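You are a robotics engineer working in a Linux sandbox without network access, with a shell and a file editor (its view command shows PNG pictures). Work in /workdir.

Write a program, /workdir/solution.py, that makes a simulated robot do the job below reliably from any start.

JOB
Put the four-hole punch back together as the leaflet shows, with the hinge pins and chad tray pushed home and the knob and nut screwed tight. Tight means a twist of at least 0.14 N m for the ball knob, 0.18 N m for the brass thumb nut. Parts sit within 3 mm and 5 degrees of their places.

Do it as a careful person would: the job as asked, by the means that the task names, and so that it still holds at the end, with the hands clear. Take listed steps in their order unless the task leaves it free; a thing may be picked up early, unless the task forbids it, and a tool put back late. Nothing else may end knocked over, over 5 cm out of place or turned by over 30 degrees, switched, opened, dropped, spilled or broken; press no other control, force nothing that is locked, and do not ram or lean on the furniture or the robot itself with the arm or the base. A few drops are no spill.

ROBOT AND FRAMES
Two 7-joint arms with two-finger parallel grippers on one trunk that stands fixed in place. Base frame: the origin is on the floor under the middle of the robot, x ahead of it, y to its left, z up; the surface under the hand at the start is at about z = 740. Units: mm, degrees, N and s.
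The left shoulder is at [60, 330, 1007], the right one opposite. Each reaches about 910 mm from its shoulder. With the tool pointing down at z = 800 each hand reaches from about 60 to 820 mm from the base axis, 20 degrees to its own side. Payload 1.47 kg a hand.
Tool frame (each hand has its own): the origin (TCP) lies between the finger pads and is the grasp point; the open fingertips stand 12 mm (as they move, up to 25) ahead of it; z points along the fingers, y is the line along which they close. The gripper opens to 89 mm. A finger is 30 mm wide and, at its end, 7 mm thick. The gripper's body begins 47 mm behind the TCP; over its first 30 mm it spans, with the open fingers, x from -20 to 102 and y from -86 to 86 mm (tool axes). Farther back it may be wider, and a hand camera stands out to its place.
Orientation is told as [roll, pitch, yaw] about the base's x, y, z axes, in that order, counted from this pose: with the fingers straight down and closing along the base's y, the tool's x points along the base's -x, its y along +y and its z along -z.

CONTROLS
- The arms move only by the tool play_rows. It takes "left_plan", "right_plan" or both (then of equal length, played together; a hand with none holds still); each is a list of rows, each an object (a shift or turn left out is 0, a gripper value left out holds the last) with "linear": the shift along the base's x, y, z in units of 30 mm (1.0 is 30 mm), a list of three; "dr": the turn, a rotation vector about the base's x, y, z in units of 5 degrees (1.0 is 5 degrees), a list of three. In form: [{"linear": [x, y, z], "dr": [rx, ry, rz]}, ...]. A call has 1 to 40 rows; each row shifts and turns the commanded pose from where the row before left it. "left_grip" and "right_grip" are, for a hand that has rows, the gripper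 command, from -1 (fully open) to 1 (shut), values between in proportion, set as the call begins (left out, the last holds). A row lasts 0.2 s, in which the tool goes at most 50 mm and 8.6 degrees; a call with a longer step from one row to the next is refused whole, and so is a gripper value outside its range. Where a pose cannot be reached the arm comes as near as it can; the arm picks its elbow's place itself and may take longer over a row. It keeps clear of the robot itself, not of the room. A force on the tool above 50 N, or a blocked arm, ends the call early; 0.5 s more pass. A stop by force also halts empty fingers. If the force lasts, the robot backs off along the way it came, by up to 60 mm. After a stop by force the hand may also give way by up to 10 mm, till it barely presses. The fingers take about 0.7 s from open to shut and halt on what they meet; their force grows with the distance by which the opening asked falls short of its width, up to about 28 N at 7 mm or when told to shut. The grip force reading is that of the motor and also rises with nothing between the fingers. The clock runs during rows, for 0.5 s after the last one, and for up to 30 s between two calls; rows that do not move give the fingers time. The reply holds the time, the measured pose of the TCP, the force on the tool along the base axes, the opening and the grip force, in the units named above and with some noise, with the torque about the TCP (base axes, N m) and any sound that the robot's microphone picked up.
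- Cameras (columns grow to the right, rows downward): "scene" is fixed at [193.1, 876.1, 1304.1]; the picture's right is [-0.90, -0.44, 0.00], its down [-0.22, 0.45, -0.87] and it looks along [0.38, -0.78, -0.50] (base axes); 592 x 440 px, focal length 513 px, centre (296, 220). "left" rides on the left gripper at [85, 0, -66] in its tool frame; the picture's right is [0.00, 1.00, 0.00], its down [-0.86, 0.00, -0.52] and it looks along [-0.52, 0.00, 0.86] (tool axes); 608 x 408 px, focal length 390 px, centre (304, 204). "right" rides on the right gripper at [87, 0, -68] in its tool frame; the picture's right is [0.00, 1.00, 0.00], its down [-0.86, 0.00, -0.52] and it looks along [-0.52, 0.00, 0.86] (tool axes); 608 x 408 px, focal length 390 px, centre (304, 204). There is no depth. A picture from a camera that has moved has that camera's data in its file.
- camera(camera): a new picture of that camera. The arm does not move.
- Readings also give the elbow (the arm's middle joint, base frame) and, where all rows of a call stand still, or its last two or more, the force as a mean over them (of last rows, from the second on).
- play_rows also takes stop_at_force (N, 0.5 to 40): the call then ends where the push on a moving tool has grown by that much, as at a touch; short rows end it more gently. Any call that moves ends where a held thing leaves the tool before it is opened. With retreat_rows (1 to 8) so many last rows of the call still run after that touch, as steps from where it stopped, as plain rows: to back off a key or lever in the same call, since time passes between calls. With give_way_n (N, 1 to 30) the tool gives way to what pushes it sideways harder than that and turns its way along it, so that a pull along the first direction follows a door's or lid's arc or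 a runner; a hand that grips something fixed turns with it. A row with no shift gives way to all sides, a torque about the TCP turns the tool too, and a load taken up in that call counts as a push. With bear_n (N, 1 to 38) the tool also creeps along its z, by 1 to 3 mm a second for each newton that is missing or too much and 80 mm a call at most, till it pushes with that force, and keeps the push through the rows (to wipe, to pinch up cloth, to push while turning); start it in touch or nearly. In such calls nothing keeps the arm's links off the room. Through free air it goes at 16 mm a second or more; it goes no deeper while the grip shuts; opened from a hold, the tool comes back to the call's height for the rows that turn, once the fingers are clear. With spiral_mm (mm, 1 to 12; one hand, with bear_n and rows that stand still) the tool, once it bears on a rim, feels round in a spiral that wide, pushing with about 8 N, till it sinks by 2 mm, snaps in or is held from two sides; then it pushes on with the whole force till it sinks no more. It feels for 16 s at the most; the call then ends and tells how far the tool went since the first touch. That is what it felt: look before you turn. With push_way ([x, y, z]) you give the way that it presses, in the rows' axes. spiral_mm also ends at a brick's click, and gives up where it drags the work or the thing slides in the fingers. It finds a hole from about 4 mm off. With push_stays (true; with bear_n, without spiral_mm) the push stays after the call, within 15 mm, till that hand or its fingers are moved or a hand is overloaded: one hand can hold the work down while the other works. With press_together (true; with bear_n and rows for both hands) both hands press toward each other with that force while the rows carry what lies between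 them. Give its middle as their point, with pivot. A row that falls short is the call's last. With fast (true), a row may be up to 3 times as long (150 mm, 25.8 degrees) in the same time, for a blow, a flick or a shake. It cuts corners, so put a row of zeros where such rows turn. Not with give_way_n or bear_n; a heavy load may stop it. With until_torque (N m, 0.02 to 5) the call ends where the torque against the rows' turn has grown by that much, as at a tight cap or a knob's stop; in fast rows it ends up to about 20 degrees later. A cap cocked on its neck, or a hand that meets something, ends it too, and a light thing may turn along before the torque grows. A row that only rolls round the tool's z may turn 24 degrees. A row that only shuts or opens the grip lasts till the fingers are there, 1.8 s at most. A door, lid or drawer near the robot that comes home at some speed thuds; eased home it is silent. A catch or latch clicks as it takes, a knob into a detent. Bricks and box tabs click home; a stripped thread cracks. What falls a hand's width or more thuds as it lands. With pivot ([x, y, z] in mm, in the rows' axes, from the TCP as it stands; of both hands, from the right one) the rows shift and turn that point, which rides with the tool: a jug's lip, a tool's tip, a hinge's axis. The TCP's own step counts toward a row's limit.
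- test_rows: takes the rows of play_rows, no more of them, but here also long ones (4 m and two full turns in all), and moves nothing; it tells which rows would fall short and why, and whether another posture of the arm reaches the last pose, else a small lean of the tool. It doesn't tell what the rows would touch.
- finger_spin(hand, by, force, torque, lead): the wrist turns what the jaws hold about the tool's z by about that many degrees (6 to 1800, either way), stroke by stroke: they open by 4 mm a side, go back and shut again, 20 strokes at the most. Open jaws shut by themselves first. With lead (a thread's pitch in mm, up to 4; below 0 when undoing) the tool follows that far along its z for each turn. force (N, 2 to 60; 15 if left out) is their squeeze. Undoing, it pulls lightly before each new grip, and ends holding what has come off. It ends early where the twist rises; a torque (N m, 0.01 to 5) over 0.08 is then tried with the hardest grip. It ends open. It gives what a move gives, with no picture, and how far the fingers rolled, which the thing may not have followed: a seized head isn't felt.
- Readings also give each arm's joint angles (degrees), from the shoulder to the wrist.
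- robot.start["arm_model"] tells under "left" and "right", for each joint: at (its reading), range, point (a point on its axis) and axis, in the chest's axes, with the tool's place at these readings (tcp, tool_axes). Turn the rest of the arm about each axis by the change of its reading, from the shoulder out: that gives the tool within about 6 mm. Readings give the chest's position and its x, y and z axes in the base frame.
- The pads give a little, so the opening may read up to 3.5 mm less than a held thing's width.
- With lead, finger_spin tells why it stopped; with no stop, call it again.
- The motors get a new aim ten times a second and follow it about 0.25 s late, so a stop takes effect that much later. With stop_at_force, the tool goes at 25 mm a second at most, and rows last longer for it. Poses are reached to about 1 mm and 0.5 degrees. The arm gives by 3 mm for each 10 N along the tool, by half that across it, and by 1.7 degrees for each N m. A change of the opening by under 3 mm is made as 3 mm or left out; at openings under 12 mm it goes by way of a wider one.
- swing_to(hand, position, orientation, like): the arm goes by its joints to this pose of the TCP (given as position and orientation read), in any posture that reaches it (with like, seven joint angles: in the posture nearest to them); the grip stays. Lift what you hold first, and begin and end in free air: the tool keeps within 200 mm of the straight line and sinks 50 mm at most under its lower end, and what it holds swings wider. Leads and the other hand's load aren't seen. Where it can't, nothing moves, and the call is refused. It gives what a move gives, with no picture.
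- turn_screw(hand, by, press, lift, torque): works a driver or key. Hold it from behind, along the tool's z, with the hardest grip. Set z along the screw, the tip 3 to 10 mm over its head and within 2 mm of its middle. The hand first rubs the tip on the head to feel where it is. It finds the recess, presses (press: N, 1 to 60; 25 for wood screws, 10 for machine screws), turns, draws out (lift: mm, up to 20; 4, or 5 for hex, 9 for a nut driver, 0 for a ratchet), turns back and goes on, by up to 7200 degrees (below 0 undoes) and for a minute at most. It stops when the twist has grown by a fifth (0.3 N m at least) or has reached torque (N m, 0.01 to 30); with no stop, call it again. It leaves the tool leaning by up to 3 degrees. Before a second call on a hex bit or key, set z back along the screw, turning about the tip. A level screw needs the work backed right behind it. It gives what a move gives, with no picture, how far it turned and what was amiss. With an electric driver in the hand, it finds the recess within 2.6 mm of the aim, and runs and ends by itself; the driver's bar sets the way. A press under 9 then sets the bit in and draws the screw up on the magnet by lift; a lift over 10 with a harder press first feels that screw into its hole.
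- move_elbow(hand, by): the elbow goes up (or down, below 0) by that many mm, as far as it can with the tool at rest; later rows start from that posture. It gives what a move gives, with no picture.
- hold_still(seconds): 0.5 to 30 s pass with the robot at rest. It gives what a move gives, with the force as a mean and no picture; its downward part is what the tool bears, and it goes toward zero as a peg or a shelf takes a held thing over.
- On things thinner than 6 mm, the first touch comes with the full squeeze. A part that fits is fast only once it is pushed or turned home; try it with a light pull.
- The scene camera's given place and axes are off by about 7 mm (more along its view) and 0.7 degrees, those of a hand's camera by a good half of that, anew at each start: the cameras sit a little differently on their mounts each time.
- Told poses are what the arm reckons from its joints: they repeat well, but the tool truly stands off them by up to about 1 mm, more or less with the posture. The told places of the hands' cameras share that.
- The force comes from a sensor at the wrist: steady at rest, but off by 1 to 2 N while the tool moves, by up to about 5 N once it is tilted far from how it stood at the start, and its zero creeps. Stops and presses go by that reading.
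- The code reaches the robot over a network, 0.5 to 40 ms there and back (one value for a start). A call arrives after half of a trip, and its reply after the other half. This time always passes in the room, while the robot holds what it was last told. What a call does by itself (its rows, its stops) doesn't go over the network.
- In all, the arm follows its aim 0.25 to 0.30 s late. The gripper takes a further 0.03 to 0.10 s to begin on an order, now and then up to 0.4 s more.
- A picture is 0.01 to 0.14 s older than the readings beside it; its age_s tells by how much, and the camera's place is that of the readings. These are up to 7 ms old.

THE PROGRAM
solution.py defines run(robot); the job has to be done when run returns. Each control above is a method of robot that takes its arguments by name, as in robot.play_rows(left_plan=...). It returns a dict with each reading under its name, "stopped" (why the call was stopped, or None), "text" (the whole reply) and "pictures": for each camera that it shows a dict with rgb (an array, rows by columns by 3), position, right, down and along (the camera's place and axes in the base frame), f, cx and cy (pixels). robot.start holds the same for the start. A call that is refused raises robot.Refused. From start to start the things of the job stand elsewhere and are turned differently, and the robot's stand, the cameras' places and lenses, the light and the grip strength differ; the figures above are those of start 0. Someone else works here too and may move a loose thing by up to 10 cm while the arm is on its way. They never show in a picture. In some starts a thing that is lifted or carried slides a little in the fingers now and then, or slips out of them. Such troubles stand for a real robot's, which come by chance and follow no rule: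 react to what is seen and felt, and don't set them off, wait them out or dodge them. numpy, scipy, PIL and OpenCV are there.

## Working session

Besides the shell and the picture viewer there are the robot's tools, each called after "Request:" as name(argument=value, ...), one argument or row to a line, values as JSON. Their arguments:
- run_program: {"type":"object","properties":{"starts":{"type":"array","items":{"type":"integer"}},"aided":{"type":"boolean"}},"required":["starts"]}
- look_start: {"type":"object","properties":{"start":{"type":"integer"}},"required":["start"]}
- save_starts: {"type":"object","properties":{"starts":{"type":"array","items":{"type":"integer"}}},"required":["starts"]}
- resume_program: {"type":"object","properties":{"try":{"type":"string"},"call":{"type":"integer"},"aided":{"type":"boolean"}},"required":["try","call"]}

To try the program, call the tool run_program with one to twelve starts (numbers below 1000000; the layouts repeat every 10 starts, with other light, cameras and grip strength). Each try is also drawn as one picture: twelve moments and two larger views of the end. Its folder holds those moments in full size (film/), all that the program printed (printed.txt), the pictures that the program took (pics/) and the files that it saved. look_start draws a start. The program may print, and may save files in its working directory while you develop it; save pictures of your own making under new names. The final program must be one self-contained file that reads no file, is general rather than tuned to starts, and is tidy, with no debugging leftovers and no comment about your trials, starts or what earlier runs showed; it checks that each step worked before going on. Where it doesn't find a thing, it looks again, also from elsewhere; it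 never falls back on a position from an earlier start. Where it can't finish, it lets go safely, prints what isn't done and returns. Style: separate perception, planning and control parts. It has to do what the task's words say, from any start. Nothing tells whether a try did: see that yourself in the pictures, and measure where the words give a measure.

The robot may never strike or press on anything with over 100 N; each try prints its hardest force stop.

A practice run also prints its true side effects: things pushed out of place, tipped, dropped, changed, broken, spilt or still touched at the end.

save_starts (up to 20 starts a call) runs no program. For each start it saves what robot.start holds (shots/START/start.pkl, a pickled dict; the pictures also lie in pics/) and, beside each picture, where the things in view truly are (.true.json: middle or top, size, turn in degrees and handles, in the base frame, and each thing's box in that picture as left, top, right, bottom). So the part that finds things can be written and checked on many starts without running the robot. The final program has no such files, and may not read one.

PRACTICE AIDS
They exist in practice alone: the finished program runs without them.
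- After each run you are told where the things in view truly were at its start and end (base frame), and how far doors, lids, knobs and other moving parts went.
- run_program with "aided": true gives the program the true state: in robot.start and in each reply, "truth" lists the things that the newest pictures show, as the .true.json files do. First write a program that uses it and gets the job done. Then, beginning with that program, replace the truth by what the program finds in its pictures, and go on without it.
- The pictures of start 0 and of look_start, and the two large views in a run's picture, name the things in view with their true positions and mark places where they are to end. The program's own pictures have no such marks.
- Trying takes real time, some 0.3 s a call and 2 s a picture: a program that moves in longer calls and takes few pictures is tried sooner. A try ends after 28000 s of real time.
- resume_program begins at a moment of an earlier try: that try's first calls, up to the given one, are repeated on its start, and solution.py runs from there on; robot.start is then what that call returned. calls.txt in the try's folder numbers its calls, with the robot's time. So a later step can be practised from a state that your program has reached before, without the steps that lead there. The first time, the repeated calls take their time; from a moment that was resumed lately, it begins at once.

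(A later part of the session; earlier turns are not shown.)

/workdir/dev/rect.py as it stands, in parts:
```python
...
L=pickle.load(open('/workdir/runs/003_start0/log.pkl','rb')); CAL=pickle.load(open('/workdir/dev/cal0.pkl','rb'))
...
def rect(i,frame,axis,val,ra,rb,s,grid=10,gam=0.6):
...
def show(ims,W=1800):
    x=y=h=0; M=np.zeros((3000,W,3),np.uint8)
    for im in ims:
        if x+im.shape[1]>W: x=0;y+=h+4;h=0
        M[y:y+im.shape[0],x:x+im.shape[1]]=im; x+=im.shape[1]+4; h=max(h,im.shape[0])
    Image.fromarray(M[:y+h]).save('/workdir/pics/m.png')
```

View /workdir/pics/m.png

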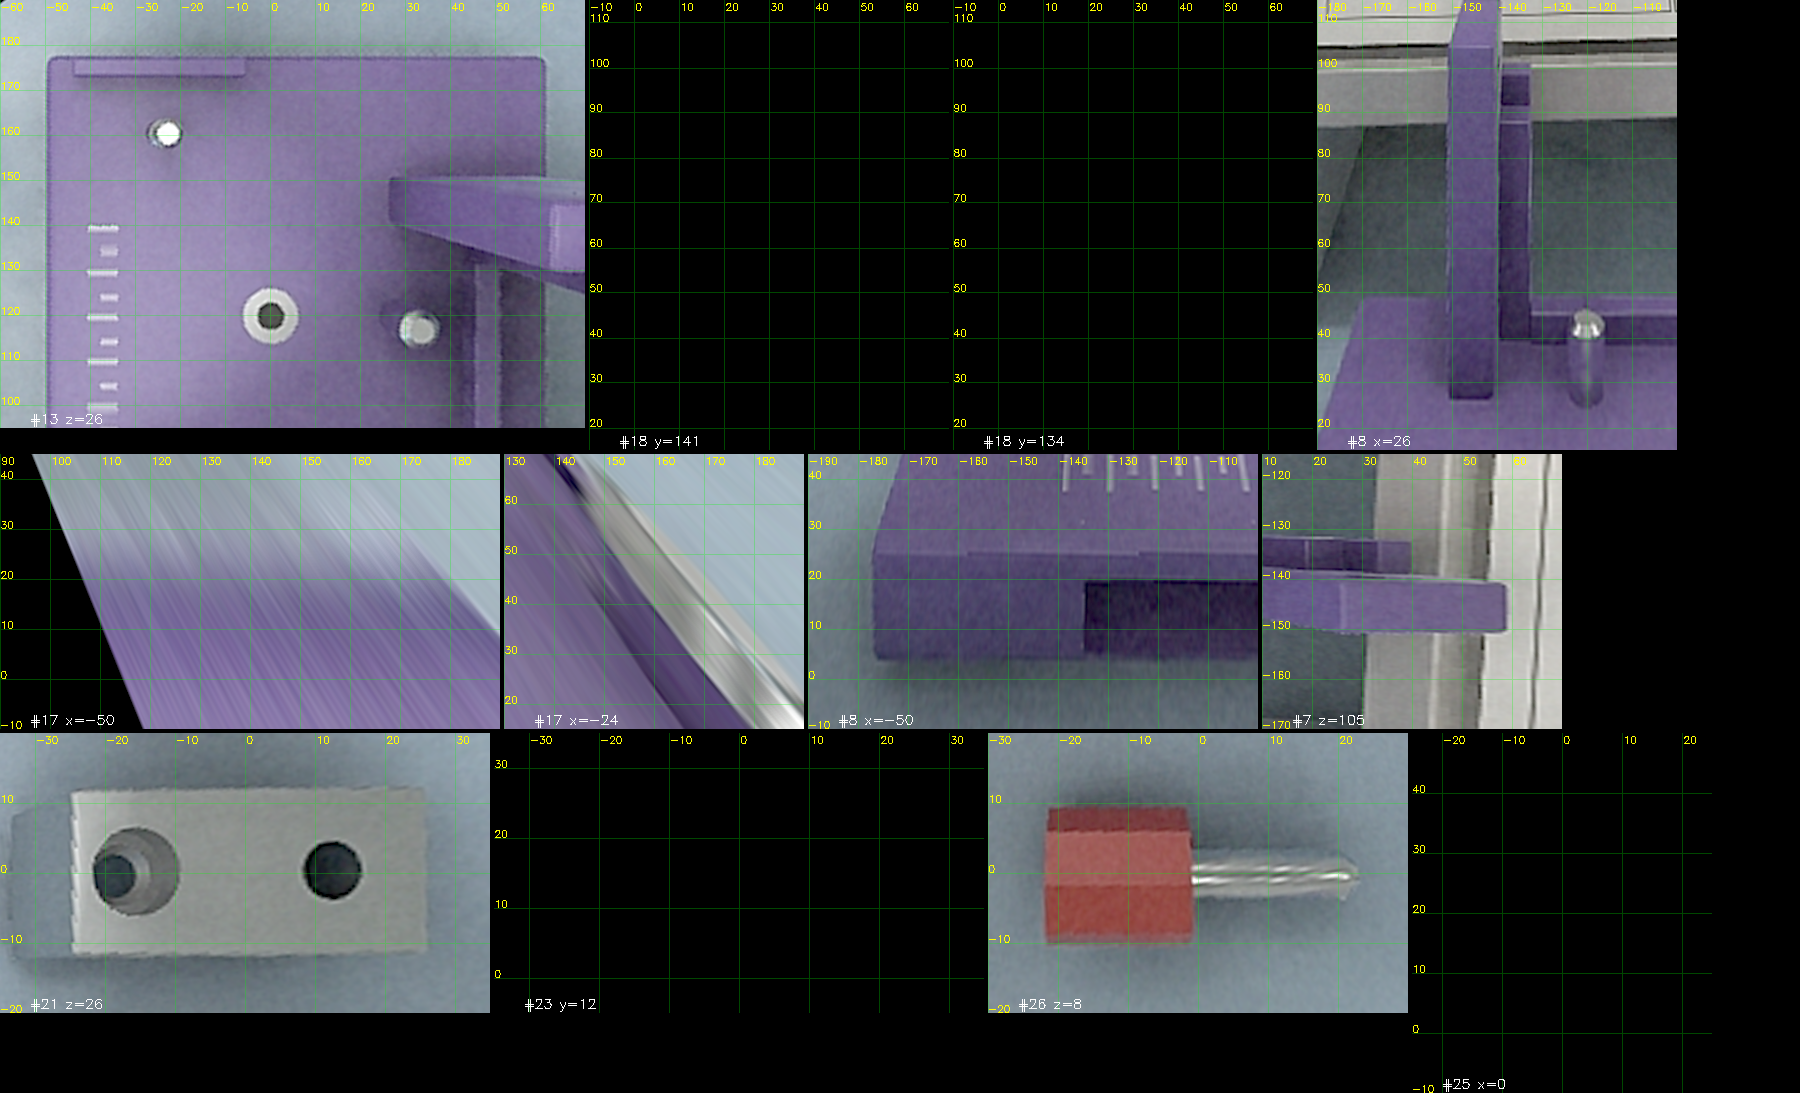

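```bash
cd /workdir; python3 -c "
import sys; sys.path.insert(0,'dev')
from rect import *
B=(613.6,13.05,740,-0.94)
show([rect(17,B,'y',141,(15,70),(15,115),5),rect(17,B,'y',134,(15,70),(15,115),5),rect(18,B,'y',-141,(15,70),(15,115),5),rect(18,B,'y',-134,(15,70),(15,115),5),
rect(16,B,'x',-24,(140,190),(15,70),6),rect(17,B,'y',160,(-50,0),(15,70),6),
rect(19,B,'x',-50,(-190,-100),(-10,35),5,gam=.4),rect(12,B,'x',-50,(100,150),(-10,35),5,gam=.4),rect(17,B,'y',120,(10,50),(20,55),6),rect(12,B,'x',28,(25,55),(20,55),6),rect(22,(572,-241,740,-7),'y',12,(-35,35),(-5,35),6),
rect(20,(572,-241,740,-7),'z',26,(-30,30),(-15,15),8),rect(25,(359,-25,740,82),'z',8,(-30,30),(-15,15),8),rect(19,(495,-112,740,-46),'y',-12,(-35,35),(-5,35),6),
rect(23,(497,-36,740,0),'z',26,(-25,25),(-25,25),5),rect(24,(497,-36,740,0),'x',0,(-25,25),(-10,60),5),rect(19,(497,-36,740,25),'x',0,(-25,25),(-10,60),5),rect(33,(325,-260,740,0),'z',12,(-25,25),(-25,25),6),rect(32,(325,-260,740,0),'z',12,(-25,25),(-25,25),6),rect(13,(524,100,740,12),'z',14,(-25,25),(-25,25),6),rect(24,(524,100,740,12),'z',14,(-25,25),(-25,25),6)])
"
```

```text
(no output)
```

View /workdir/pics/m.png

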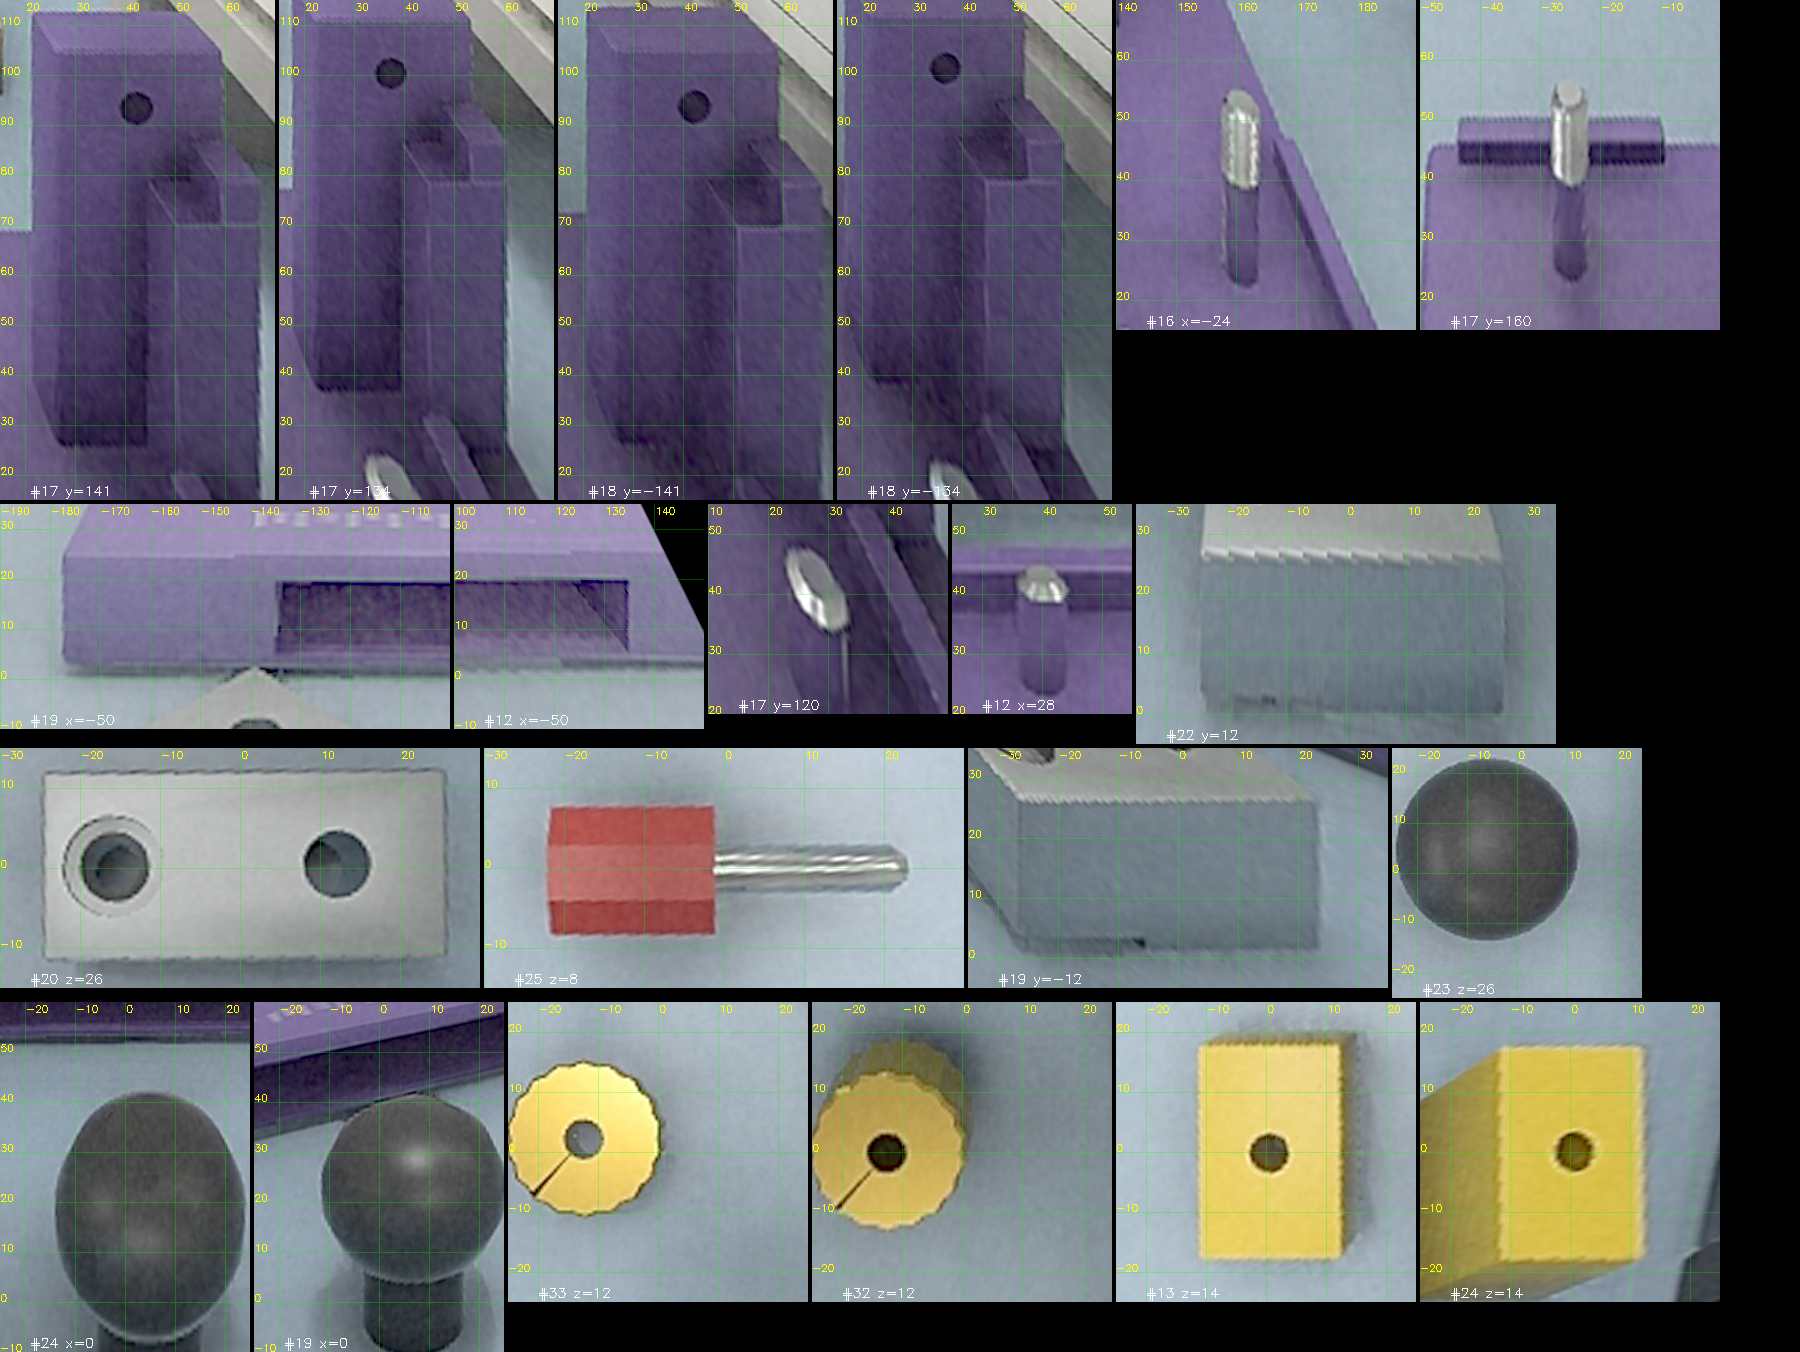

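```bash
cd /workdir
python3 -c "
import sys; sys.path.insert(0,'dev')
import rect as M
from rect import *
for i in list(range(0,53,3)): l=L[i]; print(i,l['state'][l['cam']+'_position'],l['state'][l['cam']+'_orientation'],l['state'][l['cam']+'_joint angles'],l['state'][l['cam']+'_elbow'])
n=len(L); L+=pickle.load(open('runs/005_start0/log.pkl','rb'))
G=(400.2,179.6,950.2,0)
show([rect(n+0,G,'y',0,(-120,70),(-30,190),2.6,20),rect(n+3,G,'y',-7,(-30,30),(-30,70),5.7),rect(n+4,G,'y',-15,(-80,80),(-30,130),3.6),rect(n+13,G,'y',-15,(-95,10),(-30,130),3.6),
rect(28,(410,-240,740,-5.5),'z',12,(-70,50),(-150,160),2.4,20),rect(32,(410,-240,740,-5.5),'y',12,(-75,-20),(-10,30),6),rect(34,(410,-240,740,-5.5),'x',-38,(110,160),(-10,30),6),rect(33,(410,-240,740,-5.5),'z',16,(-75,-20),(-10,30),6),
rect(35,(456,292,740,-1),'z',5,(-80,80),(-150,150),2.5,20,1.5),])
"
```

```text
0 [535.8, 12.6, 984.4] [0.0, 0.0, 0.0] [49.0, 23.2, -16.8, 84.6, 6.8, 73.2, -148.5] [177.0, -218.1, 1257.0]
3 [588.6, 43.7, 995.3] [-0.2, 10.5, -45.0] [4.4, 54.8, 64.1, 51.4, -37.0, 94.0, -85.0] [308.1, -263.9, 1157.1]
6 [642.0, -110.7, 906.1] [-1.3, 22.2, -16.4] [6.7, 71.6, 58.0, 21.3, -39.4, 113.5, -135.2] [340.1, -251.9, 1073.1]
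9 [625.8, 8.1, 906.8] [-0.2, 14.9, -60.2] [-5.5, 56.7, 58.7, 65.4, -31.6, 76.7, -76.4] [323.0, -310.1, 1145.1]
12 [551.3, 10.2, 885.1] [-0.1, -19.9, -0.1] [-14.3, 36.1, 61.9, 107.0, -59.4, 52.8, -104.5] [258.0, -333.1, 1229.0]
15 [613.6, 118.8, 905.8] [2.2, 10.6, -45.9] [27.1, 70.8, 46.8, 22.2, -33.0, 91.3, -90.4] [299.9, -165.0, 1068.9]
18 [629.5, -101.5, 908.7] [-0.2, -15.0, -54.6] [-8.6, 38.7, 48.8, 86.4, -45.8, 72.1, -75.1] [274.1, -321.9, 1214.0]
21 [571.3, -241.7, 838.2] [0.0, 0.0, 0.2] [-42.2, 32.1, 57.6, 113.7, -34.2, 53.0, -147.0] [223.0, -418.0, 1240.0]
24 [459.9, -30.0, 843.6] [0.1, -9.8, 0.2] [-23.6, 25.5, 64.9, 125.0, -44.0, 44.0, -110.3] [213.0, -345.0, 1262.2]
27 [358.8, -29.8, 816.9] [0.0, -0.1, -90.1] [-9.9, 10.2, 54.7, 137.4, -13.9, 37.5, -34.5] [148.1, -302.2, 1290.1]
30 [409.6, -182.6, 919.6] [-0.2, -0.1, -90.3] [-22.7, -19.1, 43.4, 139.1, 15.7, 56.2, -79.6] [19.1, -273.8, 1296.0]
33 [384.8, -249.8, 836.4] [-0.4, 27.9, -0.2] [-13.4, 8.6, 24.6, 129.7, 1.7, 69.8, -169.0] [153.9, -330.1, 1289.9]
36 [385.7, 291.8, 941.3] [0.0, 0.4, -0.1] [63.7, -41.7, -49.6, 144.3, -32.5, 69.6, -144.9] [20.9, 499.9, 1247.9]
39 [430.6, 335.3, 942.4] [0.0, 0.1, -58.4] [120.8, -115.4, -43.5, 129.6, -81.9, 141.2, -175.2] [234.9, 552.8, 916.0]
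42 [566.7, 354.7, 856.4] [0.0, -15.0, -0.4] [103.1, -97.3, -75.4, 125.7, -98.6, 95.9, -134.2] [175.9, 603.0, 983.1]
45 [630.0, 168.4, 904.9] [0.1, 25.3, 0.1] [175.4, -74.7, -95.7, 32.3, -63.3, 121.8, -146.8] [346.8, 301.0, 1079.0]
48 [595.8, 116.6, 998.1] [2.0, 5.8, -53.0] [160.6, -76.4, -67.2, 73.8, -84.0, 121.3, -175.1] [340.0, 377.0, 1096.0]
51 [534.4, 12.2, 986.6] [0.0, 0.0, -0.2] [159.9, -58.8, -86.8, 84.7, -59.1, 95.5, -113.2] [312.0, 366.0, 1161.0]
```

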